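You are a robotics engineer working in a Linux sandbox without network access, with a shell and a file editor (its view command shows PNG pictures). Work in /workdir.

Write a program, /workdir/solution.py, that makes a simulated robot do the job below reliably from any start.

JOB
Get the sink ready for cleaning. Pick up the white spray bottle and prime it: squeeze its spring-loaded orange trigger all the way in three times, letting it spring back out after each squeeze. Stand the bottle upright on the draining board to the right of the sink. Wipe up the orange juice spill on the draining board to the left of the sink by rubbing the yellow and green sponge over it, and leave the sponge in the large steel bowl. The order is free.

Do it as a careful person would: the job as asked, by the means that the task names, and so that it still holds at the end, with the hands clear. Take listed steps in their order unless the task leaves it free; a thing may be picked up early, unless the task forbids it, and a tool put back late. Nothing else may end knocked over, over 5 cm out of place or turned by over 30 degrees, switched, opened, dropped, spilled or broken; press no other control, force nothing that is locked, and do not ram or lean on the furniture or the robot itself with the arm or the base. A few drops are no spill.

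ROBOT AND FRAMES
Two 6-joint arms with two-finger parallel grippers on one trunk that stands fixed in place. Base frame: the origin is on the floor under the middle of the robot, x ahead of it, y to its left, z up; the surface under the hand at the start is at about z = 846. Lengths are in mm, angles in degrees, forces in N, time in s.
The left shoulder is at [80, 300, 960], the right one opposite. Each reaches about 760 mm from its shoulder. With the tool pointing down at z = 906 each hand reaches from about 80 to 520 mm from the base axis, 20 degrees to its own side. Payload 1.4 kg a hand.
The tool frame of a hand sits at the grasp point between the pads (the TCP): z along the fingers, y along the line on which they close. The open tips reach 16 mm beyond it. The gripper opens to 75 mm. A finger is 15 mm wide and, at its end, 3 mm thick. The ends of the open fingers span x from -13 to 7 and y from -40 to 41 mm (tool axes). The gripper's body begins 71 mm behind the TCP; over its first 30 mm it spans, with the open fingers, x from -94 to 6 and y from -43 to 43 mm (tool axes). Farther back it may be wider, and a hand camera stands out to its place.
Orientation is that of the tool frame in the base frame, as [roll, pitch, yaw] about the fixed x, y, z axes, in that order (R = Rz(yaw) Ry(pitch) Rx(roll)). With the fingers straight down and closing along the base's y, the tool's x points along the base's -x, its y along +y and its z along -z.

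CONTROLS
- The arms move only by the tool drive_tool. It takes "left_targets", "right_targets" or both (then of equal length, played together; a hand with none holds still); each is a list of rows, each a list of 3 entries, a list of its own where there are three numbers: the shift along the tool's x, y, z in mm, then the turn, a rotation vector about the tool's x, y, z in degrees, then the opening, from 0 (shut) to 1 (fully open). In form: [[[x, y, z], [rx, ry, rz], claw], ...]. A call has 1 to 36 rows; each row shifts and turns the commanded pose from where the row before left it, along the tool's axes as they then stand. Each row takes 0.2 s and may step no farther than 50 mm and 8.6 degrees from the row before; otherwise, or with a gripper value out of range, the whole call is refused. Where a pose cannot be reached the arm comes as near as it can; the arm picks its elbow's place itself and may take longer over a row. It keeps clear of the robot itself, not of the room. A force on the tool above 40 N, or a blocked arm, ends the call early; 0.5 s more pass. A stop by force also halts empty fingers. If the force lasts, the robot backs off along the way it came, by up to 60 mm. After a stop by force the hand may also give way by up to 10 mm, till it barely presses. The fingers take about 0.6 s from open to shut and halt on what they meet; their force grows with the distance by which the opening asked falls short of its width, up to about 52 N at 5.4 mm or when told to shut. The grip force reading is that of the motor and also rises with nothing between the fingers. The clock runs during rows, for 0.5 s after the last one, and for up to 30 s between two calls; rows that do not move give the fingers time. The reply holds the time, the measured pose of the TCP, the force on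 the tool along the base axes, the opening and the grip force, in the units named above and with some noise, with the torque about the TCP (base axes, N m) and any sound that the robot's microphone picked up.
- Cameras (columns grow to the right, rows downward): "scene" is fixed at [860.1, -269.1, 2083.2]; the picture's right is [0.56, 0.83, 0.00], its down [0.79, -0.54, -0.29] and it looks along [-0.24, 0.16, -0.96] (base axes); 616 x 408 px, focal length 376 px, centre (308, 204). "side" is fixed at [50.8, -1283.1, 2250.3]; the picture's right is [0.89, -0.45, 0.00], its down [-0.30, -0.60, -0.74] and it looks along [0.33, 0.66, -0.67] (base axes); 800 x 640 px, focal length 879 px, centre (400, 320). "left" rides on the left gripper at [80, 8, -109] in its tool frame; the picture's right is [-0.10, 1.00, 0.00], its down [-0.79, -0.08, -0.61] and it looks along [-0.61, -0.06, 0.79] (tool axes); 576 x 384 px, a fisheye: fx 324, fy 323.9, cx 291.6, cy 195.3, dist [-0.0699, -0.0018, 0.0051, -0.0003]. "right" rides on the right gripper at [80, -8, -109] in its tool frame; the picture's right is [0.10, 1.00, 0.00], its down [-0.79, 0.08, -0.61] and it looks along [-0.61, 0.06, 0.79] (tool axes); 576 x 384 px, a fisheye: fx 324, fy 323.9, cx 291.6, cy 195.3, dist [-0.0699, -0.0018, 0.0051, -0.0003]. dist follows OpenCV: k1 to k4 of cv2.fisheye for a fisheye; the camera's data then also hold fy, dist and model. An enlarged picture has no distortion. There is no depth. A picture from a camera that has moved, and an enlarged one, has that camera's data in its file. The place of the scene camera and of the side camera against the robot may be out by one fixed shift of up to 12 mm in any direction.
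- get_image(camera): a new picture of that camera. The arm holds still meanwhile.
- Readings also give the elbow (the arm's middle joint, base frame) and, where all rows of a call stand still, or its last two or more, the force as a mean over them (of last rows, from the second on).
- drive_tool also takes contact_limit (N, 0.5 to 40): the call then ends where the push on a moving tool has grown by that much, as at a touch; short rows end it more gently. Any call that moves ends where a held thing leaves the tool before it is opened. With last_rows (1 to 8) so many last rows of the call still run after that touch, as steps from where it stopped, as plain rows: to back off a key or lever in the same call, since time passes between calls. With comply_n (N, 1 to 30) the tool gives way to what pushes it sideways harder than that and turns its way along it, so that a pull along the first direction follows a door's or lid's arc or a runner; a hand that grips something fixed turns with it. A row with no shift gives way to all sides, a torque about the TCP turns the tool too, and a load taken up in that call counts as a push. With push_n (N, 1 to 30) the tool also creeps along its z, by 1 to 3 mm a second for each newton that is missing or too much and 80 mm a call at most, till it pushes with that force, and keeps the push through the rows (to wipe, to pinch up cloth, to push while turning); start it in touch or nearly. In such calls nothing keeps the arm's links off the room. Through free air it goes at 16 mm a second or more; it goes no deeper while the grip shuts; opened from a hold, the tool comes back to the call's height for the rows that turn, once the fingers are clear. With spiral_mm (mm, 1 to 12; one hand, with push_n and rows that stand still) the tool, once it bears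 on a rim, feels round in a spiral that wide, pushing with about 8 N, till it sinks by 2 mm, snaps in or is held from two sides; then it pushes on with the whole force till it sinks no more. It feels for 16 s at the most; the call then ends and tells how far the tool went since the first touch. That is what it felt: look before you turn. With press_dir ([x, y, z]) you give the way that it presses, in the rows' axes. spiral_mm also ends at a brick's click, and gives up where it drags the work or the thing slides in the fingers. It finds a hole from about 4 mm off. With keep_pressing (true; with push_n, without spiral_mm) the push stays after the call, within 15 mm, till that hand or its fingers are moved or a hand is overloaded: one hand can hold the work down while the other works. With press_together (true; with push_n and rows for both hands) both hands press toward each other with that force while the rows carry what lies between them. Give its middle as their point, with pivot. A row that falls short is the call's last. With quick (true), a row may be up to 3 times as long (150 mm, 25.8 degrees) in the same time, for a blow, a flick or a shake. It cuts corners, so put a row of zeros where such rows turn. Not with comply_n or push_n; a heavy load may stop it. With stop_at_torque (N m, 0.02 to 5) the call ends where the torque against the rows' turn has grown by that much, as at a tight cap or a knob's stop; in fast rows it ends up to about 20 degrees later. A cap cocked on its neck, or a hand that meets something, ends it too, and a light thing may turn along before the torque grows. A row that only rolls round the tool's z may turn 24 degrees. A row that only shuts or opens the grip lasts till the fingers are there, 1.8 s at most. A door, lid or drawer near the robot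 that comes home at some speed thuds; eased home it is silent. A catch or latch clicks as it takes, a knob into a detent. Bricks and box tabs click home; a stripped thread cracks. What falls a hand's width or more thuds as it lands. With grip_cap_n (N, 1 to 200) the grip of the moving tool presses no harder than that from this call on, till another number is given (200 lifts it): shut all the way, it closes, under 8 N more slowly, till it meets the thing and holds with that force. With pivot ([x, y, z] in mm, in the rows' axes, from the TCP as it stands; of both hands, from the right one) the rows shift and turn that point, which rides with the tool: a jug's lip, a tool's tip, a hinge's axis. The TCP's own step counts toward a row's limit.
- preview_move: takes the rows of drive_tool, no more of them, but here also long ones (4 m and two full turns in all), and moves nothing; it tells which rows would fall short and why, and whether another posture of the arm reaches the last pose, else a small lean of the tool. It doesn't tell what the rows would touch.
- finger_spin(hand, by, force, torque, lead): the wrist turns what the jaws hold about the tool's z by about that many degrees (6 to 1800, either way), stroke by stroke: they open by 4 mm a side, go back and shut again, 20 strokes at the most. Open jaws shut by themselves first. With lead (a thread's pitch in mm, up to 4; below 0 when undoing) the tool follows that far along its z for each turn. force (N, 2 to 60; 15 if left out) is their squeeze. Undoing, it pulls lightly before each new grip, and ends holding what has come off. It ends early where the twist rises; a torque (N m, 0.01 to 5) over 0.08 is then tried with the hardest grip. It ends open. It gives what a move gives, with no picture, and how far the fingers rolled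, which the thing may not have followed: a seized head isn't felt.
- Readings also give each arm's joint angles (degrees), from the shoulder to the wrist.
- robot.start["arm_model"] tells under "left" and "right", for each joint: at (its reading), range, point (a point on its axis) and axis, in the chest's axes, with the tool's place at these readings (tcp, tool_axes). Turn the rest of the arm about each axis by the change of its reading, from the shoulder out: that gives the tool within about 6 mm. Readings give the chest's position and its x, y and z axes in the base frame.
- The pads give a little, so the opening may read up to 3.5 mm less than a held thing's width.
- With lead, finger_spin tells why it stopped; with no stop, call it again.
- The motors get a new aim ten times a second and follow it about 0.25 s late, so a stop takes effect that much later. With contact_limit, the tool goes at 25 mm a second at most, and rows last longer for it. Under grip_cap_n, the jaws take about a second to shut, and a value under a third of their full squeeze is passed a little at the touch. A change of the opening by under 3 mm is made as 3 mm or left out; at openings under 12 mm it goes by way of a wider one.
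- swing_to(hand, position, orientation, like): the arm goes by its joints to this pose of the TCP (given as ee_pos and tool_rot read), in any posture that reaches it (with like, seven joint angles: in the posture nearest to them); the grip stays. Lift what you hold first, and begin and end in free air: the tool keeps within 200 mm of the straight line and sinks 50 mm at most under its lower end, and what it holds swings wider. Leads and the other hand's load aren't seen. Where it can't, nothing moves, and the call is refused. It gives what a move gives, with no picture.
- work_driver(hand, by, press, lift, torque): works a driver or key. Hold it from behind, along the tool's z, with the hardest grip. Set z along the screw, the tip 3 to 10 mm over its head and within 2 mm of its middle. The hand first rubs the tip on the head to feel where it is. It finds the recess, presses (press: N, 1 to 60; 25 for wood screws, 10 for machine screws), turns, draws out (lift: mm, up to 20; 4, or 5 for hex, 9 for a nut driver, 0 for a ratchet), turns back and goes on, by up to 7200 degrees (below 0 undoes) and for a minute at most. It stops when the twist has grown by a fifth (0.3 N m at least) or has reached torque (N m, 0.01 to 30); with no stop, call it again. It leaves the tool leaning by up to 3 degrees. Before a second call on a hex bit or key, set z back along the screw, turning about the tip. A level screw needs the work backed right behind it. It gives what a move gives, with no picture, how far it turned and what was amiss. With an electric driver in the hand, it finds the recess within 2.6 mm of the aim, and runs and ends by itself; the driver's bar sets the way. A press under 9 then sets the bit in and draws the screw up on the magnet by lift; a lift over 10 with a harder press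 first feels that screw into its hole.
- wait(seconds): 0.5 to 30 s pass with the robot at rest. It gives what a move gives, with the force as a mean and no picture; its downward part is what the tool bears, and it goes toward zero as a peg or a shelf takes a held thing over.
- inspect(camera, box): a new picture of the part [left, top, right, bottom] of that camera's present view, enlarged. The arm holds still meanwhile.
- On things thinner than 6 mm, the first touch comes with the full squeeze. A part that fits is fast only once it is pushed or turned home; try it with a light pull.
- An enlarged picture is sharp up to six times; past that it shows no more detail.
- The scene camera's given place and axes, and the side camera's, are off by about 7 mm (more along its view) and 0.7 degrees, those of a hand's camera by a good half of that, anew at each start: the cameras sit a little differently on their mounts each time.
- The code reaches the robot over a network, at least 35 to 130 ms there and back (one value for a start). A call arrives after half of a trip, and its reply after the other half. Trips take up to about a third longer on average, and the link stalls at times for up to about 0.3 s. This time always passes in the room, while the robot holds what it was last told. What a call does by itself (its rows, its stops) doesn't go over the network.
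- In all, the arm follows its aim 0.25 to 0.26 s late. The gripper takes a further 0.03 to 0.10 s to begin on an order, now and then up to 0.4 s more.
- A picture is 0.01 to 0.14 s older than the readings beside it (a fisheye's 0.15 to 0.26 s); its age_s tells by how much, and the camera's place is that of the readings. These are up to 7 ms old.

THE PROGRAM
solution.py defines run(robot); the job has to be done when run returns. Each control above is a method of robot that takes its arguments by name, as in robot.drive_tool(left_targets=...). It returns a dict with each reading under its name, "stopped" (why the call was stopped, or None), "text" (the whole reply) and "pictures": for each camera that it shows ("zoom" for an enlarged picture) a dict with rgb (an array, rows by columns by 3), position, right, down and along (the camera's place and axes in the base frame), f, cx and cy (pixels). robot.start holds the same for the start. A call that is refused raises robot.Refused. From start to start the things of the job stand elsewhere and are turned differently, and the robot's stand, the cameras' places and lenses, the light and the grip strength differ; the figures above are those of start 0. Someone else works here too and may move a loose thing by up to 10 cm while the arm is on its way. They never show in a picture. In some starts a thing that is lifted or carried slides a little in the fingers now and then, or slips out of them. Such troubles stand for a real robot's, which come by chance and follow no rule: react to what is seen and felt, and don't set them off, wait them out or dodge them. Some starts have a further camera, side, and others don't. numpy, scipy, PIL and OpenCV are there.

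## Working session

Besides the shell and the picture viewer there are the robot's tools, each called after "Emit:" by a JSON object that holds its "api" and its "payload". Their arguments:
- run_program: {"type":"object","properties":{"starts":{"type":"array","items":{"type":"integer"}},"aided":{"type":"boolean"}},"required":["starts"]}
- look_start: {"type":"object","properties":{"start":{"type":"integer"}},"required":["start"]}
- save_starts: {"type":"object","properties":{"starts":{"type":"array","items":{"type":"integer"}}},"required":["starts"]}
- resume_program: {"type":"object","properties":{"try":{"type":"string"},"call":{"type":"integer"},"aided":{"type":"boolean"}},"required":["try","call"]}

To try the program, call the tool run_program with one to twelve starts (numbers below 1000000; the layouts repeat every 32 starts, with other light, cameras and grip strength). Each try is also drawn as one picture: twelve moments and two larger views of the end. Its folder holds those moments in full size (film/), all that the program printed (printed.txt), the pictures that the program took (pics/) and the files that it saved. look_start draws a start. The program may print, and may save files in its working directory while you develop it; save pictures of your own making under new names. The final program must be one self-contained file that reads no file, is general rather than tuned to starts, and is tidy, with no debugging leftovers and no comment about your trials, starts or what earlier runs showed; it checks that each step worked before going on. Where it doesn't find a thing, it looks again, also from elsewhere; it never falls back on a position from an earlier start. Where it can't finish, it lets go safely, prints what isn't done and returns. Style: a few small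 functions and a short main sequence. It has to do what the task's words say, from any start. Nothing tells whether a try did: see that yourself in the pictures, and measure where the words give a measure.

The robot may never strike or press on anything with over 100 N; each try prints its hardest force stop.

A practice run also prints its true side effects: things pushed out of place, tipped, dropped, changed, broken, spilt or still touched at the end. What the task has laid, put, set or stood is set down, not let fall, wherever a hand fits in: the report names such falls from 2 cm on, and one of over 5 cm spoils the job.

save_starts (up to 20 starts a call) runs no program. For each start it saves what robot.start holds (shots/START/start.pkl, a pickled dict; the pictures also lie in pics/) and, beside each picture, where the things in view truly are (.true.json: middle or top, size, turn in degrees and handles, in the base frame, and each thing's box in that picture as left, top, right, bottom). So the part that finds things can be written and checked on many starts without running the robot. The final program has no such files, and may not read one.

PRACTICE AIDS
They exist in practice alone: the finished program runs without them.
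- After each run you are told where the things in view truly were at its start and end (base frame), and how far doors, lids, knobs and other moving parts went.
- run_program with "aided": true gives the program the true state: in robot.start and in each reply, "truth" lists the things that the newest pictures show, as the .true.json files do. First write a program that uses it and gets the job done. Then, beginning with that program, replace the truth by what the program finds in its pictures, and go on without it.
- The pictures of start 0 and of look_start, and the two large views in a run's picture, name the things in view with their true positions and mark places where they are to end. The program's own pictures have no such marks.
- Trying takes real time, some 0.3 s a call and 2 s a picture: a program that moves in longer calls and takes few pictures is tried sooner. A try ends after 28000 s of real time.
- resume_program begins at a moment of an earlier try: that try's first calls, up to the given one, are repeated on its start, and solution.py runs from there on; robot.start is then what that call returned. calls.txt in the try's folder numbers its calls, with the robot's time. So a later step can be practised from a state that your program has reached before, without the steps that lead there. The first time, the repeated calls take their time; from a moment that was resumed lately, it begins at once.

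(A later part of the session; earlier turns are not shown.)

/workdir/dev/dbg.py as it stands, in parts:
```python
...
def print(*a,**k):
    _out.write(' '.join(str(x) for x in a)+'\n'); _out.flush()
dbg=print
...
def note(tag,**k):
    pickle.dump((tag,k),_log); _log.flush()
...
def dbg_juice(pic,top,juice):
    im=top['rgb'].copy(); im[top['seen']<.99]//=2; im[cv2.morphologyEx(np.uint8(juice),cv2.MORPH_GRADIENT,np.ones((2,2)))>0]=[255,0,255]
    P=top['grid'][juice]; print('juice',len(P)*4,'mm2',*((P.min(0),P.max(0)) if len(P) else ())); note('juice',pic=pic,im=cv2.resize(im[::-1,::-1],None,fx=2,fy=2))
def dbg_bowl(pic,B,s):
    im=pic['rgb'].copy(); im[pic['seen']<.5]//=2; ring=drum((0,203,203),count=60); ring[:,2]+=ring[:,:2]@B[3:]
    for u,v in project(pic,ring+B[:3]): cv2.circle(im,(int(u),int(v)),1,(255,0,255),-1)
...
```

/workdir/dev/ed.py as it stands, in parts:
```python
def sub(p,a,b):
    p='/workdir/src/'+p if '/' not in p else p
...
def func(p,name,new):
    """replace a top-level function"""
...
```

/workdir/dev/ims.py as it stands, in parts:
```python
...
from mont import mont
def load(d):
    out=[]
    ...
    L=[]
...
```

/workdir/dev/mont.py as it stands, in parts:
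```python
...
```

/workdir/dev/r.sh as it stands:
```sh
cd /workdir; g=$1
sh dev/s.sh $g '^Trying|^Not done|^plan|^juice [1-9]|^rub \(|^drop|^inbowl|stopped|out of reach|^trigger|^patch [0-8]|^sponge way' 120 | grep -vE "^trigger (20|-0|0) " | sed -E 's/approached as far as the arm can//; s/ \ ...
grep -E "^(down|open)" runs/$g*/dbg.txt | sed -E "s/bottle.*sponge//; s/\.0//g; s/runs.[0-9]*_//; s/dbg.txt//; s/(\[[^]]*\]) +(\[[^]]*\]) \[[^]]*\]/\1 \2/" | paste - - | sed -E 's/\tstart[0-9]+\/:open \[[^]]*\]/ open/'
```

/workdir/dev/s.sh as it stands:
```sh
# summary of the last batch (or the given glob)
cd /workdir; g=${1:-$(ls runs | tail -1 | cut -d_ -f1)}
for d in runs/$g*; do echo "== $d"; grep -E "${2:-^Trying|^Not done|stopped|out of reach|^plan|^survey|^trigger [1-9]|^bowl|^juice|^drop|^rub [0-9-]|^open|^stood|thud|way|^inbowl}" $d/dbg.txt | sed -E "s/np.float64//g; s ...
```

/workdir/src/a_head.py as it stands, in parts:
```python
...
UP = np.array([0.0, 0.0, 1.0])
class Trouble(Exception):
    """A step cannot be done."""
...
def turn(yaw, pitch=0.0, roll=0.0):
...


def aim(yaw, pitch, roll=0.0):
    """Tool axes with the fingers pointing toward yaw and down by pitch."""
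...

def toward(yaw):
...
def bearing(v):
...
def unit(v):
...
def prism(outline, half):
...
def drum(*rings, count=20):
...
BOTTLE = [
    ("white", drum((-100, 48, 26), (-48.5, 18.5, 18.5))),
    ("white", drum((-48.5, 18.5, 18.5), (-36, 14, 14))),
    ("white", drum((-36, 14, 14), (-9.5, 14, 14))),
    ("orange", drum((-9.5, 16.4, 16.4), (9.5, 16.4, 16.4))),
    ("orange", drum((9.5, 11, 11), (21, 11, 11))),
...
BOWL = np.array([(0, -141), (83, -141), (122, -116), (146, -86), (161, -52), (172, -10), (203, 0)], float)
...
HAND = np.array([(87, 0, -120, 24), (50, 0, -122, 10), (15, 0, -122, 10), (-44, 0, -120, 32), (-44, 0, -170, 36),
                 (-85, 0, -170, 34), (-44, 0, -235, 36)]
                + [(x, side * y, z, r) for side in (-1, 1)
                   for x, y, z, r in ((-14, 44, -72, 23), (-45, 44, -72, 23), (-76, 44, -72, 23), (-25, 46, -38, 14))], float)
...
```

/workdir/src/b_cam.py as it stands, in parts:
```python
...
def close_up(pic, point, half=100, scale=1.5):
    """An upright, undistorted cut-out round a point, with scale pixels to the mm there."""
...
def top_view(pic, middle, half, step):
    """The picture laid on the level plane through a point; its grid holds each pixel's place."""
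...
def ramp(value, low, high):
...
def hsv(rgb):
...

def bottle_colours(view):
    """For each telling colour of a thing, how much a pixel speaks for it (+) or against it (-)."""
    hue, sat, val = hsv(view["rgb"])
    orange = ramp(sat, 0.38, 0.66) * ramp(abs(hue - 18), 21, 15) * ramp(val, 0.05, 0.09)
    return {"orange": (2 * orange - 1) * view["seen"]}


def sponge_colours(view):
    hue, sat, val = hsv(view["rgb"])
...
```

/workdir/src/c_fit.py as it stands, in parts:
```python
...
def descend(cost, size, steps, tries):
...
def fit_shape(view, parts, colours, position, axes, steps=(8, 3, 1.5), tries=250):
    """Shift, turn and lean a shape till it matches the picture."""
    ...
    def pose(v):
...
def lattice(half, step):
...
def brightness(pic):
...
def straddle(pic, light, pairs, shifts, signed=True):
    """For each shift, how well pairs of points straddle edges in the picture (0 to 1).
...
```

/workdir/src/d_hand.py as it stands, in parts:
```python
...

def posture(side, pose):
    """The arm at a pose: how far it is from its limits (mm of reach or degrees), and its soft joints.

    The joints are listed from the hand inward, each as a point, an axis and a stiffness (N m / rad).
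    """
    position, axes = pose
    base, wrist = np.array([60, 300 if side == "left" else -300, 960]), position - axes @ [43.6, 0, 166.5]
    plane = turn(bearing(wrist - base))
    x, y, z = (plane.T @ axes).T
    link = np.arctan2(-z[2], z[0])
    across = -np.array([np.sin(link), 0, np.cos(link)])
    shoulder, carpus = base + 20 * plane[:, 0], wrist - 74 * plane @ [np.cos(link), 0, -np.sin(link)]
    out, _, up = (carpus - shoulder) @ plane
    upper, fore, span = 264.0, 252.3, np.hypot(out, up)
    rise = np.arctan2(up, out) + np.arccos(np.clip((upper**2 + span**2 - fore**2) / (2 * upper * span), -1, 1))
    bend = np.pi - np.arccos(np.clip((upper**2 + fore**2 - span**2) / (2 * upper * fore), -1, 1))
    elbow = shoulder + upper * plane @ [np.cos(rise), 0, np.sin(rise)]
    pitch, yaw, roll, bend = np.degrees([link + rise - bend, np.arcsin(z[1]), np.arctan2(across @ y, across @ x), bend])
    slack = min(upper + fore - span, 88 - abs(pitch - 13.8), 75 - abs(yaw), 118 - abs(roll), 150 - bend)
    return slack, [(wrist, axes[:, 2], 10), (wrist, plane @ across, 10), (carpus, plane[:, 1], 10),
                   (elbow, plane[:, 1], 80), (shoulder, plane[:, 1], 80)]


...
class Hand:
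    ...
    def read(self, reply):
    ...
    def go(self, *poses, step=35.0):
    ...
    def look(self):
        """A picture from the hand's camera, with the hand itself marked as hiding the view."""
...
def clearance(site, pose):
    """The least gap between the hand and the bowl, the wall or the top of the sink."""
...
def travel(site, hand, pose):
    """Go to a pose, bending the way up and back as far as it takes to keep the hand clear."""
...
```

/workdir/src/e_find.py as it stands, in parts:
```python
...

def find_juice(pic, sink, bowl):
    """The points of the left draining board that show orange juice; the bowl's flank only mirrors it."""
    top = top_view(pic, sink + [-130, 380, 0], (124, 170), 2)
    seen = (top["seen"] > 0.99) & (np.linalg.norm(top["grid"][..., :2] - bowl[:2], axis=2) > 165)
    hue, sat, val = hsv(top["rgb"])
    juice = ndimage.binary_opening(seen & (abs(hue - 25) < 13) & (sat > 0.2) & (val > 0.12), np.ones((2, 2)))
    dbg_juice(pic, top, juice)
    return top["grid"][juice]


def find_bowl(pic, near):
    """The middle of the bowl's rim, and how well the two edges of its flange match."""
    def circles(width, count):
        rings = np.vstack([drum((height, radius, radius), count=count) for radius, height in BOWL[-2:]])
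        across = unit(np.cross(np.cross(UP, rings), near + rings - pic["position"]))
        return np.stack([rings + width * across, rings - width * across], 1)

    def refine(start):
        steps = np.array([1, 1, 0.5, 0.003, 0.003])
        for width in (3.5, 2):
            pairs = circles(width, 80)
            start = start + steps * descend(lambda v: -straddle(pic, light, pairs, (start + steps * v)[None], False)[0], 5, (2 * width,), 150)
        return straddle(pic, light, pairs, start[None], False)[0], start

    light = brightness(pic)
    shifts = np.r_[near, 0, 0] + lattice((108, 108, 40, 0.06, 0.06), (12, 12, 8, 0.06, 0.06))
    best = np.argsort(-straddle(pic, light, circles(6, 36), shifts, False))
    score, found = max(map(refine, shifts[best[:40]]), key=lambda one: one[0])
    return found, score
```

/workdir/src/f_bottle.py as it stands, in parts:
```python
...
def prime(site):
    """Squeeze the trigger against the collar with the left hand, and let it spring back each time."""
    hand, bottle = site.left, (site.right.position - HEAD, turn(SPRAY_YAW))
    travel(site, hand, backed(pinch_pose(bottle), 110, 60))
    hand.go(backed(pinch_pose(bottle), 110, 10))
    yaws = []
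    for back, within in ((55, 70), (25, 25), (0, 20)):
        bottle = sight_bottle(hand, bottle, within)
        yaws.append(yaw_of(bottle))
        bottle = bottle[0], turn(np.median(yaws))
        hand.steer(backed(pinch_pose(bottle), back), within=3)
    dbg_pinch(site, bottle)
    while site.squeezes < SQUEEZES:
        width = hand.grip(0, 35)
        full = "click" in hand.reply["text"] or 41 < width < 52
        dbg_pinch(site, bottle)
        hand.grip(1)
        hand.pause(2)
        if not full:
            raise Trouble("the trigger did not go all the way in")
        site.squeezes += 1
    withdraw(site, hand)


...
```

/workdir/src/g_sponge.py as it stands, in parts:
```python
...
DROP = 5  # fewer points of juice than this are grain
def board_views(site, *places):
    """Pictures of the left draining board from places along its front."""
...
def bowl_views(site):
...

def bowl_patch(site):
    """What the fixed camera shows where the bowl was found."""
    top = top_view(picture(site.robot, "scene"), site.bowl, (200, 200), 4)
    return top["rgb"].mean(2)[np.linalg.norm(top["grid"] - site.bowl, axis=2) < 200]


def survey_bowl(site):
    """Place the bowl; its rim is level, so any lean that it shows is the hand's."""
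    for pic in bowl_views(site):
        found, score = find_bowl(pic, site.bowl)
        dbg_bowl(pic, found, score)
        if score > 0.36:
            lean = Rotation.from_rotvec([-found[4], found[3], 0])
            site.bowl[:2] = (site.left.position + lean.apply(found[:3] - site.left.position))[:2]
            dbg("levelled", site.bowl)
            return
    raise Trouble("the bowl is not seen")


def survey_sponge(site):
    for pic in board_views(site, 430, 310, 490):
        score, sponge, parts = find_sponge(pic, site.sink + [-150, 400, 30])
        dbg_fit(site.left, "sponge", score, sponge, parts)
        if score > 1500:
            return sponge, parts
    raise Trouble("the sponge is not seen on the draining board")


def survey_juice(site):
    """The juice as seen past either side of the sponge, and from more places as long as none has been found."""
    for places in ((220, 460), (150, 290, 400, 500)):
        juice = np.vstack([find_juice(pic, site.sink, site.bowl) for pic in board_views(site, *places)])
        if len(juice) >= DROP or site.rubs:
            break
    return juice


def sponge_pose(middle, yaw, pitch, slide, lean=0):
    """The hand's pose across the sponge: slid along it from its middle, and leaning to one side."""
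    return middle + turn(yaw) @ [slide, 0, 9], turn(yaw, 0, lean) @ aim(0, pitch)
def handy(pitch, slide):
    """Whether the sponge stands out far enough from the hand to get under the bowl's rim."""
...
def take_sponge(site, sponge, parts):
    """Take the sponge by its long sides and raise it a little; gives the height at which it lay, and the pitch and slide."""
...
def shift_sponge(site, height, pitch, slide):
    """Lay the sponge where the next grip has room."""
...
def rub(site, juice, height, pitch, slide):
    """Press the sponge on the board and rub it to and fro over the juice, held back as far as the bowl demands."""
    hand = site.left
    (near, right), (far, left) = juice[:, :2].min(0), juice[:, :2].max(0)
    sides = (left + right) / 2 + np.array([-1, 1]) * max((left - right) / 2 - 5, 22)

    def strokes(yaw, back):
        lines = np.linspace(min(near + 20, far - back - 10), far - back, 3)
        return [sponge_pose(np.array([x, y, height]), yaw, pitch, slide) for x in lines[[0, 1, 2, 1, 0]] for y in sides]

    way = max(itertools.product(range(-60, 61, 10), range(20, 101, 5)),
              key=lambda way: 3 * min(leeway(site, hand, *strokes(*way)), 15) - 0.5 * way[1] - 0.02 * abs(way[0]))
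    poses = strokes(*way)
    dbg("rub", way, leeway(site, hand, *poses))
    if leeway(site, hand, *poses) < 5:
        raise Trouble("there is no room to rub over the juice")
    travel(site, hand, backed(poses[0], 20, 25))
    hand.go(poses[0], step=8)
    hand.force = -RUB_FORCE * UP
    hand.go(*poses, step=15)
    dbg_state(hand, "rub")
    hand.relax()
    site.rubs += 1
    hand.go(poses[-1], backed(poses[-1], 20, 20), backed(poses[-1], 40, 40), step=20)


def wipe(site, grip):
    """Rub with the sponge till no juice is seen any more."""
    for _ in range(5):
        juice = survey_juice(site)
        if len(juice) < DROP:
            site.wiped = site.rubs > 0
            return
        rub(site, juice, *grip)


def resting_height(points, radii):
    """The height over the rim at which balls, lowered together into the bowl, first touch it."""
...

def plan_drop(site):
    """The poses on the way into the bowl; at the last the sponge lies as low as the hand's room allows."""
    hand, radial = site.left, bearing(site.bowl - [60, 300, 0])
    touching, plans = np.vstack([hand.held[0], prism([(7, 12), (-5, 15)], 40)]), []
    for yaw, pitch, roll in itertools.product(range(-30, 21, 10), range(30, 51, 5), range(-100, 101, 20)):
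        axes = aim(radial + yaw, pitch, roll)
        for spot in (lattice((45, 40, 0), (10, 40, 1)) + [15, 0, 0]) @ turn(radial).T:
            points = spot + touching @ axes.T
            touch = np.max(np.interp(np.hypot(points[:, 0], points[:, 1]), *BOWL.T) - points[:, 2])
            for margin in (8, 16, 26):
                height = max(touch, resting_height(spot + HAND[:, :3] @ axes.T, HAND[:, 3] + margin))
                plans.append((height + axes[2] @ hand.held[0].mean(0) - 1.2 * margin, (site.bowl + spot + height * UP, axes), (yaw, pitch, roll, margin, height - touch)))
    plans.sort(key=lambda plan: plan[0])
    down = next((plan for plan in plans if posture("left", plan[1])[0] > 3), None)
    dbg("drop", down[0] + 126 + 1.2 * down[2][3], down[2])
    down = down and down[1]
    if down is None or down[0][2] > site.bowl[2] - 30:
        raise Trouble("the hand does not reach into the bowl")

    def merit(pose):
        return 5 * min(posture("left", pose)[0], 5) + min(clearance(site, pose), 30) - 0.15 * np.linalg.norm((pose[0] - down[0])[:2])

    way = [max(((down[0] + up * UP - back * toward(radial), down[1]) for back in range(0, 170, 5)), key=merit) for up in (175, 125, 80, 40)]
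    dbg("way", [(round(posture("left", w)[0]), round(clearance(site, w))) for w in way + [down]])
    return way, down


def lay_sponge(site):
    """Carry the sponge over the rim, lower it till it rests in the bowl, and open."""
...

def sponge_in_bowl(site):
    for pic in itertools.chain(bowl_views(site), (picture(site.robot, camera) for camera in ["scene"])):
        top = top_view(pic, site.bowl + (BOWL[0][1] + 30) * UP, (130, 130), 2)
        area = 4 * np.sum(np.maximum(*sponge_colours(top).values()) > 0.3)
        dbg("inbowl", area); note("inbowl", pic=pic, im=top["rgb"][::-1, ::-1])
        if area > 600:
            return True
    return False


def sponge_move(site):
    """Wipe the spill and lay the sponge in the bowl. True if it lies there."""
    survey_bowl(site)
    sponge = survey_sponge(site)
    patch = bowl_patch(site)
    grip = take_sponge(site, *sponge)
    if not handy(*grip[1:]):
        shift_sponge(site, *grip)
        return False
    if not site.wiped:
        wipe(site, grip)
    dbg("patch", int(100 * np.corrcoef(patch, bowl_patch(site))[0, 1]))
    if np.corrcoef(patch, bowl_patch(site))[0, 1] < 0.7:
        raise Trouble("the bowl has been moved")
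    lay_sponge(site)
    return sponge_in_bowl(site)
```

View /workdir/dev/m.png

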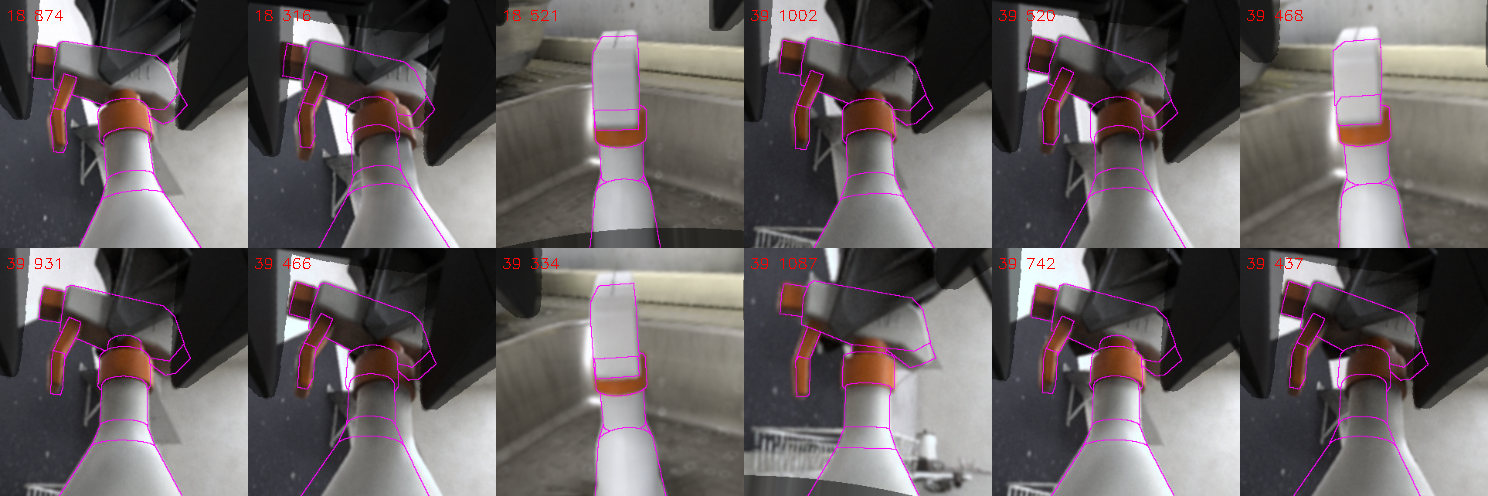

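```bash
cd /workdir; python3 - <<'E'
import sys,glob; sys.path.insert(0,'dev')
from ims import load
import numpy as np
np.set_printoptions(precision=1,suppress=True)
for d in sorted(glob.glob('runs/02[25]*')):
    L=load(d)
    for i,(t,k) in enumerate(L):
        if t=='pinch' and L[i-1][0]=='sight':
            a,b,c=[L[i-j][1] for j in (3,2,1)]; A=c['hp'][1]
            print(d[5:],(b['P']-a['P'])@A,(c['P']-b['P'])@A,[round(x['score']) for x in(a,b,c)])
E
```

```text
022_start14 [-1.6  1.5  0.1] [-1.1  0.6  0.1] [1141, 1135, 828]
022_start15 [-1.1  0.5  0.3] [-1.4  1.1 -0.2] [1260, 1204, 786]
022_start17 [ 1.4  0.6 -1.1] [-0.5 -0.1  2.2] [1220, 1247, 1001]
022_start18 [-5.8 -0.6  3. ] [-3.7 -0.4  5.2] [1239, 1006, 407]
022_start19 [-4.3  4.7  3.1] [-5.1  1.2  1.9] [1158, 1048, 586]
022_start20 [ 0.8 -0.9 -0.1] [ 0.5 -0.4  1.9] [1170, 1185, 981]
022_start25 [ 0.2 -1.3 -1.4] [-1.1  0.6  1.4] [1304, 1253, 942]
022_start25 [-1.1  0.5 -0.1] [-0.5 -0.4  1.3] [1181, 1234, 1026]
022_start34 [ 0.4  0.1 -0.4] [ 0.3 -0.5 -0.7] [1283, 1272, 884]
022_start39 [-3.7 -6.2  3. ] [-4.9 -1.5  2.8] [1148, 1065, 533]
022_start41 [-0.  -0.2 -0.2] [-0.8 -0.2  2.4] [1117, 1088, 905]
022_start41 [-1.4 -0.7  0.1] [-2.   1.5  2.1] [1103, 1100, 783]
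025_start17 [ 1.4  1.2 -2.9] [-1.   0.   1.8] [1077, 1098, 826]
025_start18 [-2.7  0.7 -2.3] [-5.3  0.5  3.1] [1170, 858, 385]
025_start22 [-0.8  3.5 -1.1] [-1.6  0.6  0.4] [1208, 1020, 800]
025_start23 [ 2.7  0.5 -1.7] [0.1 0.7 0.4] [1084, 1201, 1000]
025_start24 [ 0.2  0.7 -1.3] [0.8 0.1 0.8] [1081, 1074, 789]
025_start27 [ 1.6  2.3 -2.2] [ 0.5  0.7 -0.1] [1200, 1167, 881]
025_start28 [-0.4  2.4 -5.7] [ 1.  -2.5  1.2] [1240, 1107, 960]
025_start30 [-0.9  1.3 -0.5] [ 0.4  0.6 -0.2] [1239, 1114, 762]
025_start39 [-5.  -4.4 -1.6] [-13.9   2.3  13.9] [1087, 742, 437]
```

```bash
cd /workdir; cat > dev/tc.py <<'E'
import sys,glob; sys.path.insert(0,'/workdir/dev')
exec(''.join(open(f).read() for f in sorted(glob.glob('src/[a-f]_*.py'))))
from ims import load
from mont import mont
np.set_printoptions(precision=2,suppress=True,linewidth=170)
ims=[]
for d,js in (('025_start39',(3,2,1)),('025_start18',(2,)),('022_start19',(2,)),('025_start23',(2,))):
    L=load('runs/'+d); i=[i for i,(t,k) in enumerate(L) if t=='pinch'][0]
    for j in js:
        k=L[i-j][1]; v=close_up(k['pic'],k['P'],80,1.5); h,s,val=hsv(v['rgb'])
        print(d,j,'\n',h[128,92:152:5].round(),'\n',s[128,92:152:5],'\n',val[128,92:152:5])
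        ims.append(np.vstack([np.uint8(255*(v['rgb']/255)**.6),np.dstack([np.uint8(127+127*bottle_colours(v)['orange'])]*3)]))
cv2.imwrite('dev/m.png',np.hstack(ims)[...,::-1])
E
python3 dev/tc.py
```

```text
025_start39 3 
 [ 0. 18. 19. 21. 22. 23. 23. 22. 21. 20. 22. 16.] 
 [0.16 0.57 0.73 0.76 0.78 0.79 0.76 0.72 0.63 0.53 0.63 0.19] 
 [0.23 0.43 0.42 0.45 0.48 0.51 0.54 0.6  0.7  0.81 0.85 0.88]
025_start39 2 
 [17. 13. 17. 20. 22. 19. 25. 39. 23. 18. 21. 20.] 
 [0.06 0.35 0.46 0.22 0.14 0.11 0.1  0.06 0.14 0.35 0.58 0.44] 
 [0.3  0.43 0.19 0.22 0.25 0.26 0.32 0.39 0.42 0.43 0.61 0.81]
025_start39 1 
 [-120. -103.    4.   14.   19.   21.   18.   28.   24.   20.   20.   20.] 
 [0.01 0.02 0.08 0.48 0.61 0.57 0.29 0.21 0.22 0.31 0.44 0.56] 
 [0.93 0.9  0.67 0.31 0.21 0.15 0.14 0.16 0.17 0.17 0.18 0.22]
025_start18 2 
 [-23.  15.  17.  18.  23.  21.  29.  43. -43.   9.  20.  19.] 
 [0.03 0.39 0.53 0.31 0.18 0.1  0.06 0.01 0.02 0.08 0.52 0.33] 
 [0.24 0.48 0.3  0.21 0.24 0.27 0.34 0.41 0.51 0.58 0.46 0.8 ]
022_start19 2 
 [-123.   10.   14.   14.   13.   28.   57.  -76.  -59. -115.  -24.   19.] 
 [0.11 0.22 0.53 0.41 0.15 0.08 0.02 0.02 0.02 0.02 0.02 0.61] 
 [0.24 0.41 0.28 0.15 0.23 0.27 0.33 0.39 0.45 0.52 0.58 0.34]
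025_start23 2 
 [-125.   15.   18.   20.   21.   23.   25.   17.   16.   18.   20.   20.] 
 [0.13 0.37 0.64 0.63 0.5  0.41 0.24 0.17 0.21 0.41 0.57 0.25] 
 [0.13 0.39 0.32 0.26 0.22 0.26 0.28 0.34 0.39 0.38 0.57 0.61]
```

View /workdir/dev/m.png

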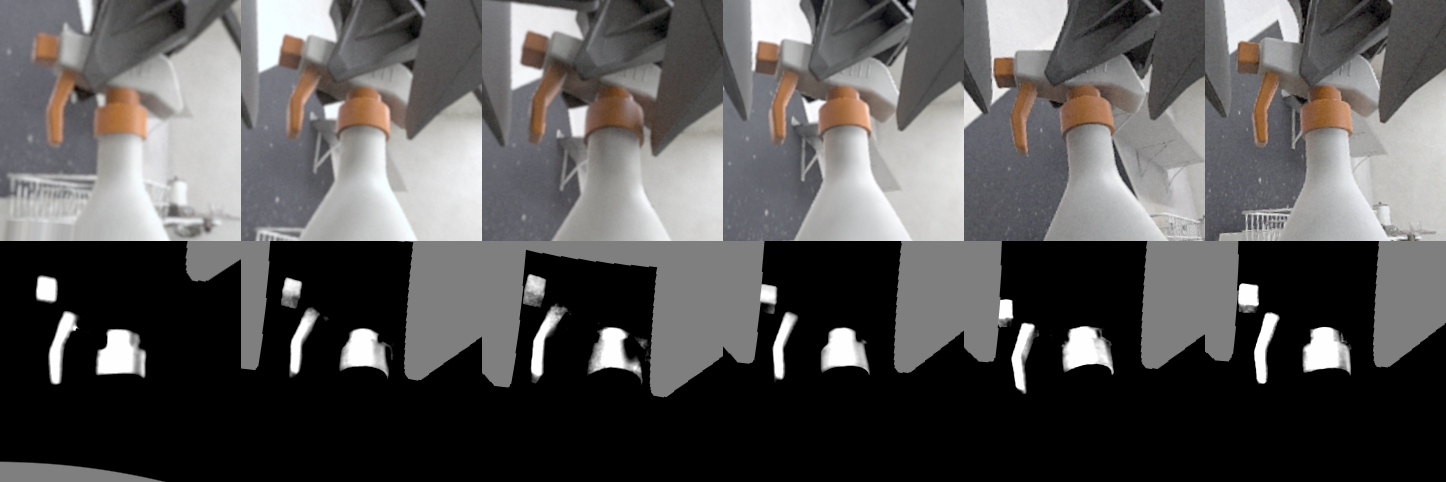

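```bash
cd /workdir; cat > dev/tc2.py <<'E'
import sys,glob; sys.path.insert(0,'/workdir/dev')
exec(''.join(open(f).read() for f in sorted(glob.glob('src/[a-f]_*.py'))))
from ims import load
from multiprocessing import Pool
cv2.setNumThreads(1)
np.set_printoptions(precision=1,suppress=True,linewidth=170)
def mk(lo,hi,adapt):
    def col(view):
        hue, sat, val = hsv(view["rgb"])
        tint=ramp(abs(hue - 18), 21, 15) * ramp(val, 0.05, 0.09)
        peak=np.median(np.r_[sat[(tint>.9)&(sat>.5)],.7]) if adapt else 1
        return {"orange": (2 * ramp(sat/peak, lo, hi) * tint - 1) * view["seen"]}
    return col
O=[(.38,.66,0),(.32,.56,0),(.26,.5,0),(.45,.8,1),(.35,.7,1)]
def job(d):
    L=load(d); i=[i for i,(t,k) in enumerate(L) if t=='pinch'][0]; out=[]
    K=[L[i-j][1] for j in (3,2,1)]; A=K[2]['hp'][1]
    for o in O:
        col=mk(*o); P=[]
        for k in K:
            v=close_up(k['pic'],K[0]['P'],80,2.5); P.append(fit_shape(v,BOTTLE,col(v),K[0]['P'],K[0]['A'],(4,3,1.5))[1])
        out.append(np.r_[(P[0]-K[0]['P'])@A,(P[1]-P[0])@A,(P[2]-P[1])@A])
    return out
if __name__=='__main__':
    D=sorted(glob.glob('runs/025*'))+['runs/022_start%d'%i for i in(18,19,39,14,20)]
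    with Pool(2) as p: R=np.array(p.map(job,D))
    for j,o in enumerate(O): print(o,'mean',R[:,j].mean(0),'rms',np.sqrt((R[:,j]**2).mean(0)),'max',abs(R[:,j,3:]).max(0))
E
time python3 dev/tc2.py
```

```text
(0.38, 0.66, 0) mean [ 0.1 -0.  -0.2 -1.4  0.5 -0.5 -2.2  0.3  2.4] rms [0.3 0.1 0.4 3.  2.8 2.5 3.7 0.9 3.5] max [5.5 6.2 5.8 8.4 2.3 7.3]
(0.32, 0.56, 0) mean [ 0.8  0.1 -1.5 -1.2  0.3 -0.4 -0.9 -0.1  0.9] rms [0.9 0.2 1.7 2.7 2.8 2.5 1.8 1.  1.2] max [5.1 6.3 5.6 4.  2.3 2.5]
(0.26, 0.5, 0) mean [ 1.2  0.1 -2.2 -1.   0.2 -0.7 -0.9 -0.   1. ] rms [1.4 0.2 2.5 2.4 2.8 2.3 1.9 0.9 1.4] max [5.  6.7 4.9 3.6 2.2 2.7]
(0.45, 0.8, 1) mean [ 0.8  0.1 -1.4 -1.2  0.4 -0.6 -0.7 -0.1  0.7] rms [1.  0.1 1.6 2.7 2.8 2.6 1.4 0.9 1.2] max [5.7 6.3 5.1 2.6 2.3 3. ]
(0.35, 0.7, 1) mean [ 1.4  0.1 -2.4 -1.   0.1 -0.7 -0.9 -0.1  0.7] rms [1.7 0.2 2.8 2.1 2.8 2.3 1.6 0.9 1.7] max [4.7 6.6 4.9 4.  2.3 3.4]
real	1m56.994s
user	3m15.655s
sys	0m8.316s
```

```bash
cd /workdir; python3 - <<'E'
import sys; sys.path.insert(0,'dev')
from ed import *
func('b_cam.py','bottle_colours','''
def bottle_colours(view):
    """For each telling colour of a thing, how much a pixel speaks for it (+) or against it (-)."""
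    hue, sat, val = hsv(view["rgb"])
    tint = ramp(abs(hue - 18), 21, 15) * ramp(val, 0.05, 0.09)
    vivid = np.median(np.r_[sat[(tint > 0.9) & (sat > 0.5)], 0.7])
    return {"orange": (2 * tint * ramp(sat / vivid, 0.45, 0.8) - 1) * view["seen"]}
''')
sub('f_bottle.py','((55, 70), (25, 25), (0, 20))','((65, 70), (35, 25), (0, 20))')
func('e_find.py','find_juice','''
def find_juice(pic, sink, bowl):
    """The points of the left draining board that show orange juice; the bowl's flank only mirrors it."""
    top = top_view(pic, sink + [-130, 390, 0], (124, 160), 2)
    seen = (top["seen"] > 0.99) & (np.linalg.norm(top["grid"][..., :2] - bowl[:2], axis=2) > 165)
    hue, sat, val = hsv(top["rgb"])
    juice = ndimage.binary_opening(seen & (abs(hue - 25) < 13) & (sat > 0.2) & (val > 0.12), np.ones((2, 2)))
    dbg_juice(pic, top, juice)
    return top["grid"][juice]


def rim_edges(pic, near, width, count):
    """Pairs of points across the two edges of the bowl's flange, from the middle of its rim."""
    rings = np.vstack([drum((height, radius, radius), count=count) for radius, height in BOWL[-2:]])
    across = unit(np.cross(np.cross(UP, rings), near + rings - pic["position"]))
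    return np.stack([rings + width * across, rings - width * across], 1)
''')
func('e_find.py','find_bowl','''
def find_bowl(pic, near):
    """How well the bowl's rim matches the picture, and the rim: its middle and its slope along x and y."""
    def refine(rim):
        steps = np.array([1, 1, 0.5, 0.003, 0.003])
        for width in (3.5, 2):
            pairs = rim_edges(pic, near, width, 80)
            move = descend(lambda v: -straddle(pic, light, pairs, rim + steps * v[None], False)[0], 5, (2 * width,), 150)
            rim = rim + steps * move
        return straddle(pic, light, pairs, rim[None], False)[0], rim

    light = brightness(pic)
    rims = np.r_[near, 0, 0] + lattice((108, 108, 40, 0.06, 0.06), (12, 12, 8, 0.06, 0.06))
    best = np.argsort(-straddle(pic, light, rim_edges(pic, near, 6, 36), rims, False))
    return max(map(refine, rims[best[:40]]), key=lambda one: one[0])
''')
func('g_sponge.py','bowl_patch','')
func('g_sponge.py','survey_bowl','''
def survey_bowl(site):
    """Place the bowl; its rim is level, so any lean that it shows is the hand's. Gives the hand's pose and the rim."""
    for pic in bowl_views(site):
        score, rim = find_bowl(pic, site.bowl)
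        dbg_bowl(pic, rim, score)
        if score > 0.36:
            lean = Rotation.from_rotvec([-rim[4], rim[3], 0])
            site.bowl[:2] = (site.left.position + lean.apply(rim[:3] - site.left.position))[:2]
            dbg("levelled", site.bowl)
            return site.left.goal, rim
    raise Trouble("the bowl is not seen")


def check_bowl(site, pose, rim):
    """Look past the sponge, from the same pose as before, whether the bowl still stands where it did."""
    travel(site, site.left, pose)
    pic, shifts = site.left.look(), lattice((120, 120, 0, 0, 0), 3)
    scores = straddle(pic, brightness(pic), rim_edges(pic, rim[:3], 3, 80), rim + shifts, False)
    still = np.linalg.norm(shifts, axis=1) < 15
    dbg("patch", shifts[np.argmax(scores)], round(scores[still].max(), 2), round(scores[~still].max(), 2))
    dbg_bowl(pic, rim + shifts[np.argmax(scores)], scores.max())
    if scores[~still].max() > 1.2 * scores[still].max():
        raise Trouble("the bowl has been moved")
''')
func('g_sponge.py','survey_juice','''
def survey_juice(site):
    """What is left of the spill, as seen past either side of the sponge."""
    for places in ((220, 460), (160, 290, 400, 500)):
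        juice = np.vstack([find_juice(pic, site.sink, site.bowl) for pic in board_views(site, *places)])
        if site.spill is None and len(juice) > 20 * DROP:
            site.spill = np.median(juice, 0)
        if site.spill is not None:
            return juice[np.linalg.norm(juice - site.spill, axis=1) < 75]
    raise Trouble("no spill is seen")
''')
func('g_sponge.py','wipe','''
def wipe(site, grip):
    """Rub with the sponge till no juice is seen any more. True if it is gone."""
    for _ in range(5):
        juice = survey_juice(site)
        if len(juice) < DROP:
            return True
        rub(site, juice, *grip)
    return False
''')
sub('g_sponge.py','    site.rubs += 1\n','')
func('g_sponge.py','sponge_in_bowl','''
def shows_sponge(site, pic):
    top = top_view(pic, site.bowl + (BOWL[0][1] + 30) * UP, (130, 130), 2)
    note("inbowl", pic=pic, im=top["rgb"][::-1, ::-1])
    dbg("inbowl", 4 * np.sum(np.maximum(*sponge_colours(top).values()) > 0.3))
    return np.sum(np.maximum(*sponge_colours(top).values()) > 0.3) > 150
''')
func('g_sponge.py','sponge_move','''
def sponge_move(site):
    """Wipe the spill and lay the sponge in the bowl. True if it is seen there."""
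    sighting = survey_bowl(site)
    grip = take_sponge(site, *survey_sponge(site))
    if not handy(*grip[1:]):
        shift_sponge(site, *grip)
        return False
    site.wiped = site.wiped or wipe(site, grip)
    check_bowl(site, *sighting)
    lay_sponge(site)
    return any(shows_sponge(site, pic) for pic in bowl_views(site))
''')
sub('h_main.py','rubs=0','spill=None')
func('g_sponge.py','plan_drop','''
def drop_poses(site):
    """Poses of the hand with the sponge as low in the bowl as the hand's room allows, the better ones first."""
    held, radial, plans = site.left.held[0], bearing(site.bowl - shoulder_base("left")), []
    touching = np.vstack([held, prism([(7, 12), (-5, 15)], 40)])
    spots = (lattice((45, 40, 0), (10, 40, 1)) + [15, 0, 0]) @ turn(radial).T
    for yaw, pitch, roll, spot in itertools.product(range(-30, 21, 10), range(30, 51, 5), range(-100, 101, 20), spots):
        axes = aim(radial + yaw, pitch, roll)
        points = spot + touching @ axes.T
        touch = np.max(np.interp(np.hypot(points[:, 0], points[:, 1]), *BOWL.T) - points[:, 2])
        for margin in (8, 16, 26):
            height = max(touch, resting_height(spot + HAND[:, :3] @ axes.T, HAND[:, 3] + margin))
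            plans.append((height + axes[2] @ held.mean(0) - 1.2 * margin, (site.bowl + spot + height * UP, axes)))
    return [pose for _, pose in sorted(plans, key=lambda plan: plan[0])]


def plan_drop(site):
    """The poses on the way over the rim, and the pose at which the sponge is let go."""
    down = next((pose for pose in drop_poses(site) if posture("left", pose)[0] > 3), None)
    if down is None or down[0][2] > site.bowl[2] - 30:
        raise Trouble("the hand does not reach into the bowl")

    def merit(pose):
        astray = np.linalg.norm((pose[0] - down[0])[:2])
        return 5 * min(posture("left", pose)[0], 5) + min(clearance(site, pose), 30) - 0.15 * astray

    home = -toward(bearing(site.bowl - shoulder_base("left")))
    way = [max(((down[0] + up * UP + back * home, down[1]) for back in range(0, 170, 5)), key=merit)
           for up in (175, 125, 80, 40)]
    dbg("drop", down[0] - site.bowl, [(round(posture("left", w)[0]), round(clearance(site, w))) for w in way + [down]])
    return way, down
''')
sub('d_hand.py','''def posture(side, pose):''','''def shoulder_base(side):
    return np.array([60, 300 if side == "left" else -300, 960])


def posture(side, pose):''')
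sub('d_hand.py','''base, wrist = np.array([60, 300 if side == "left" else -300, 960]), position''','''base, wrist = shoulder_base(side), position''')
E
sh dev/build.sh; sed -i 's/\^patch \[0-8\]/^patch/' dev/r.sh; grep -hE "^inbowl" runs/0[12]*/dbg.txt | awk '{printf "%s ",$2}'
```

```text
9780 8396 9872 1068 656 7000 10588 7224 7056 6640 7872 8756 6880 10548 9320 10492 9780 9540 7496 8220 8808 8324 7808 9116 7564 10876 9020 7852 8704 8924 9220 8152 7572 8364 
```

```bash
cd /workdir && ls && wc -l src/*.py solution.py && cat dev/build.sh && cat dev/dbg.py && cat dev/r.sh
```

```text
__pycache__
dev
pics
runs
shots
solution.py
src
start0
    97 src/a_head.py
    89 src/b_cam.py
   107 src/c_fit.py
   234 src/d_hand.py
    83 src/e_find.py
   179 src/f_bottle.py
   229 src/g_sponge.py
    49 src/h_main.py
  1128 solution.py
  2195 total
cd /workdir; cat src/[a-y]_*.py dev/dbg.py $1 > solution.py; python3 -m py_compile solution.py

# ---- development logging
import pickle, time as _time
np.set_printoptions(precision=1,suppress=True,linewidth=170)
_out=open('dbg.txt','w')
def print(*a,**k):
    _out.write(' '.join(str(x) for x in a)+'\n'); _out.flush()
dbg=print
_log=open('log.pkl','wb')
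def note(tag,**k):
    pickle.dump((tag,k),_log); _log.flush()
def _eul(A): return Rotation.from_matrix(A@turn(0,-90)).as_euler('ZYX',degrees=True)
TRUTH={}
def _truth(r):
    for t in r.get('truth',[]): TRUTH[t['name']]=t
_drive=Hand.drive
def _d(self,rows,**o):
    try: return _drive(self,rows,**o)
    finally:
        r=self.reply; _truth(r)
        extra=[l for l in r['text'].split('\n') if not l.startswith(('left_','right_','time','chest','left joints allow','right joints allow'))]
        if len(rows)>1 or extra or any(rows[0][0]): print(f"  {self.side[0]} t{r['time']:.1f} n{len(rows)} p{self.position} e{_eul(self.axes)} lag{self.command[0]-self.position} {_eul(self.command[1])-_eul(self.axes)} w{self.width} g{r[self.side+'_gripper_force']} f{np.array(r[self.side+'_ft_force'])}",o or '',extra or '')
Hand.drive=_d
_picture=picture
def picture(robot,camera):
    r=robot.get_image(camera=camera); _truth(r)
    pic=_picture(SimpleNamespace(get_image=lambda camera:r),camera); return pic
_look=Hand.look
def _l(self):
    self.pic=_look(self); return self.pic
Hand.look=_l
def overlay(view,parts,P,A):
    c=draw(view,parts,P,A); im=view['rgb'].copy(); im[view['seen']<.5]//=2; im[cv2.morphologyEx(c,cv2.MORPH_GRADIENT,np.ones((2,2)))>0]=[255,0,255]; return im
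def dbg_fit(hand,tag,score,pose,parts=None):
    if pose is None: print(tag,hand.side,'none'); note(tag,pic=hand.pic,im=hand.pic['rgb'][::-1,::-1],hp=hand.pose); return
    P,A=pose; t=TRUTH.get('sponge' if parts else 'spray bottle',{})
    print(tag,hand.side,'score',round(score),P,'yaw',bearing(A[:,0]).round(1),'in tool',(P-hand.position)@hand.axes,'truth',t.get('centre'),t.get('yaw'),t.get('tilt'))
    note(tag,pic=hand.pic,im=overlay(close_up(hand.pic,P,80,2),parts or BOTTLE,P,A),P=P,A=A,hp=hand.pose,score=score)
def dbg_zoom(robot,p,tag,h=70):
    for cam in('side','scene'):
        if cam in robot.start['pictures']:
            pic=robot.start['pictures'][cam]; u,v=project(pic,p); k=h*pic['f']/np.linalg.norm(p-pic['position'])*1.3
            try: r=robot.inspect(camera=cam,box=[int(u-k),int(v-k),int(u+k),int(v+k)]); note(tag,im=r['pictures']['zoom']['rgb'])
            except Exception as e: print('zoom',e)
            break
def dbg_pinch(site,bottle):
    if 'truth' not in site.left.robot.start: return
    pic=site.left.look(); print('trigger',TRUTH.get('spray bottle trigger',{}).get('now'),site.left.width,TRUTH.get('spray bottle'))
    note('pinch',pic=pic,im=close_up(pic,bottle[0],80,2)['rgb'],hp=site.left.pose,P=bottle[0],A=bottle[1])
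def dbg_state(hand,tag):
    if 'truth' not in hand.robot.start: return
    pic=picture(hand.robot,hand.side); b=TRUTH.get('spray bottle',{}); sp=TRUTH.get('sponge',{})
    print(tag,hand.position,'bottle',[b.get(k) for k in ('centre','yaw','tilt')],'sponge',sp.get('centre'),[c[2] for c in sp.get('corners',[])],'bowl',[TRUTH.get('large steel bowl',{}).get(k) for k in('centre','tilt')])
    if tag!='rub': note(tag,im=pic['rgb'][::-1,::-1])
def dbg_juice(pic,top,juice):
    im=top['rgb'].copy(); im[top['seen']<.99]//=2; im[cv2.morphologyEx(np.uint8(juice),cv2.MORPH_GRADIENT,np.ones((2,2)))>0]=[255,0,255]
    P=top['grid'][juice]; print('juice',len(P)*4,'mm2',*((P.min(0),P.max(0)) if len(P) else ())); note('juice',pic=pic,im=cv2.resize(im[::-1,::-1],None,fx=2,fy=2))
def dbg_bowl(pic,B,s):
    im=pic['rgb'].copy(); im[pic['seen']<.5]//=2; ring=drum((0,203,203),count=60); ring[:,2]+=ring[:,:2]@B[3:]
    for u,v in project(pic,ring+B[:3]): cv2.circle(im,(int(u),int(v)),1,(255,0,255),-1)
    print('bowl',B[:3],B[3:]*57,round(s,2),TRUTH.get('large steel bowl',{}).get('centre')); note('bowl',pic=pic,im=im[::-1,::-1],B=B)
cd /workdir; g=$1
sh dev/s.sh $g '^Trying|^Not done|^plan|^juice [1-9]|^rub \(|^drop|^inbowl|stopped|out of reach|^trigger|^patch|^sponge way' 120 | grep -vE "^trigger (20|-0|0) " | sed -E 's/approached as far as the arm can//; s/ \(1 is at the shoulder\)//; s/ mm2.*//' | uniq | tr '\n' '|' | sed 's/== /\n/g'; echo
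grep -E "^(down|open)" runs/$g*/dbg.txt | sed -E "s/bottle.*sponge//; s/\.0//g; s/runs.[0-9]*_//; s/dbg.txt//; s/(\[[^]]*\]) +(\[[^]]*\]) \[[^]]*\]/\1 \2/" | paste - - | sed -E 's/\tstart[0-9]+\/:open \[[^]]*\]/ open/'
```

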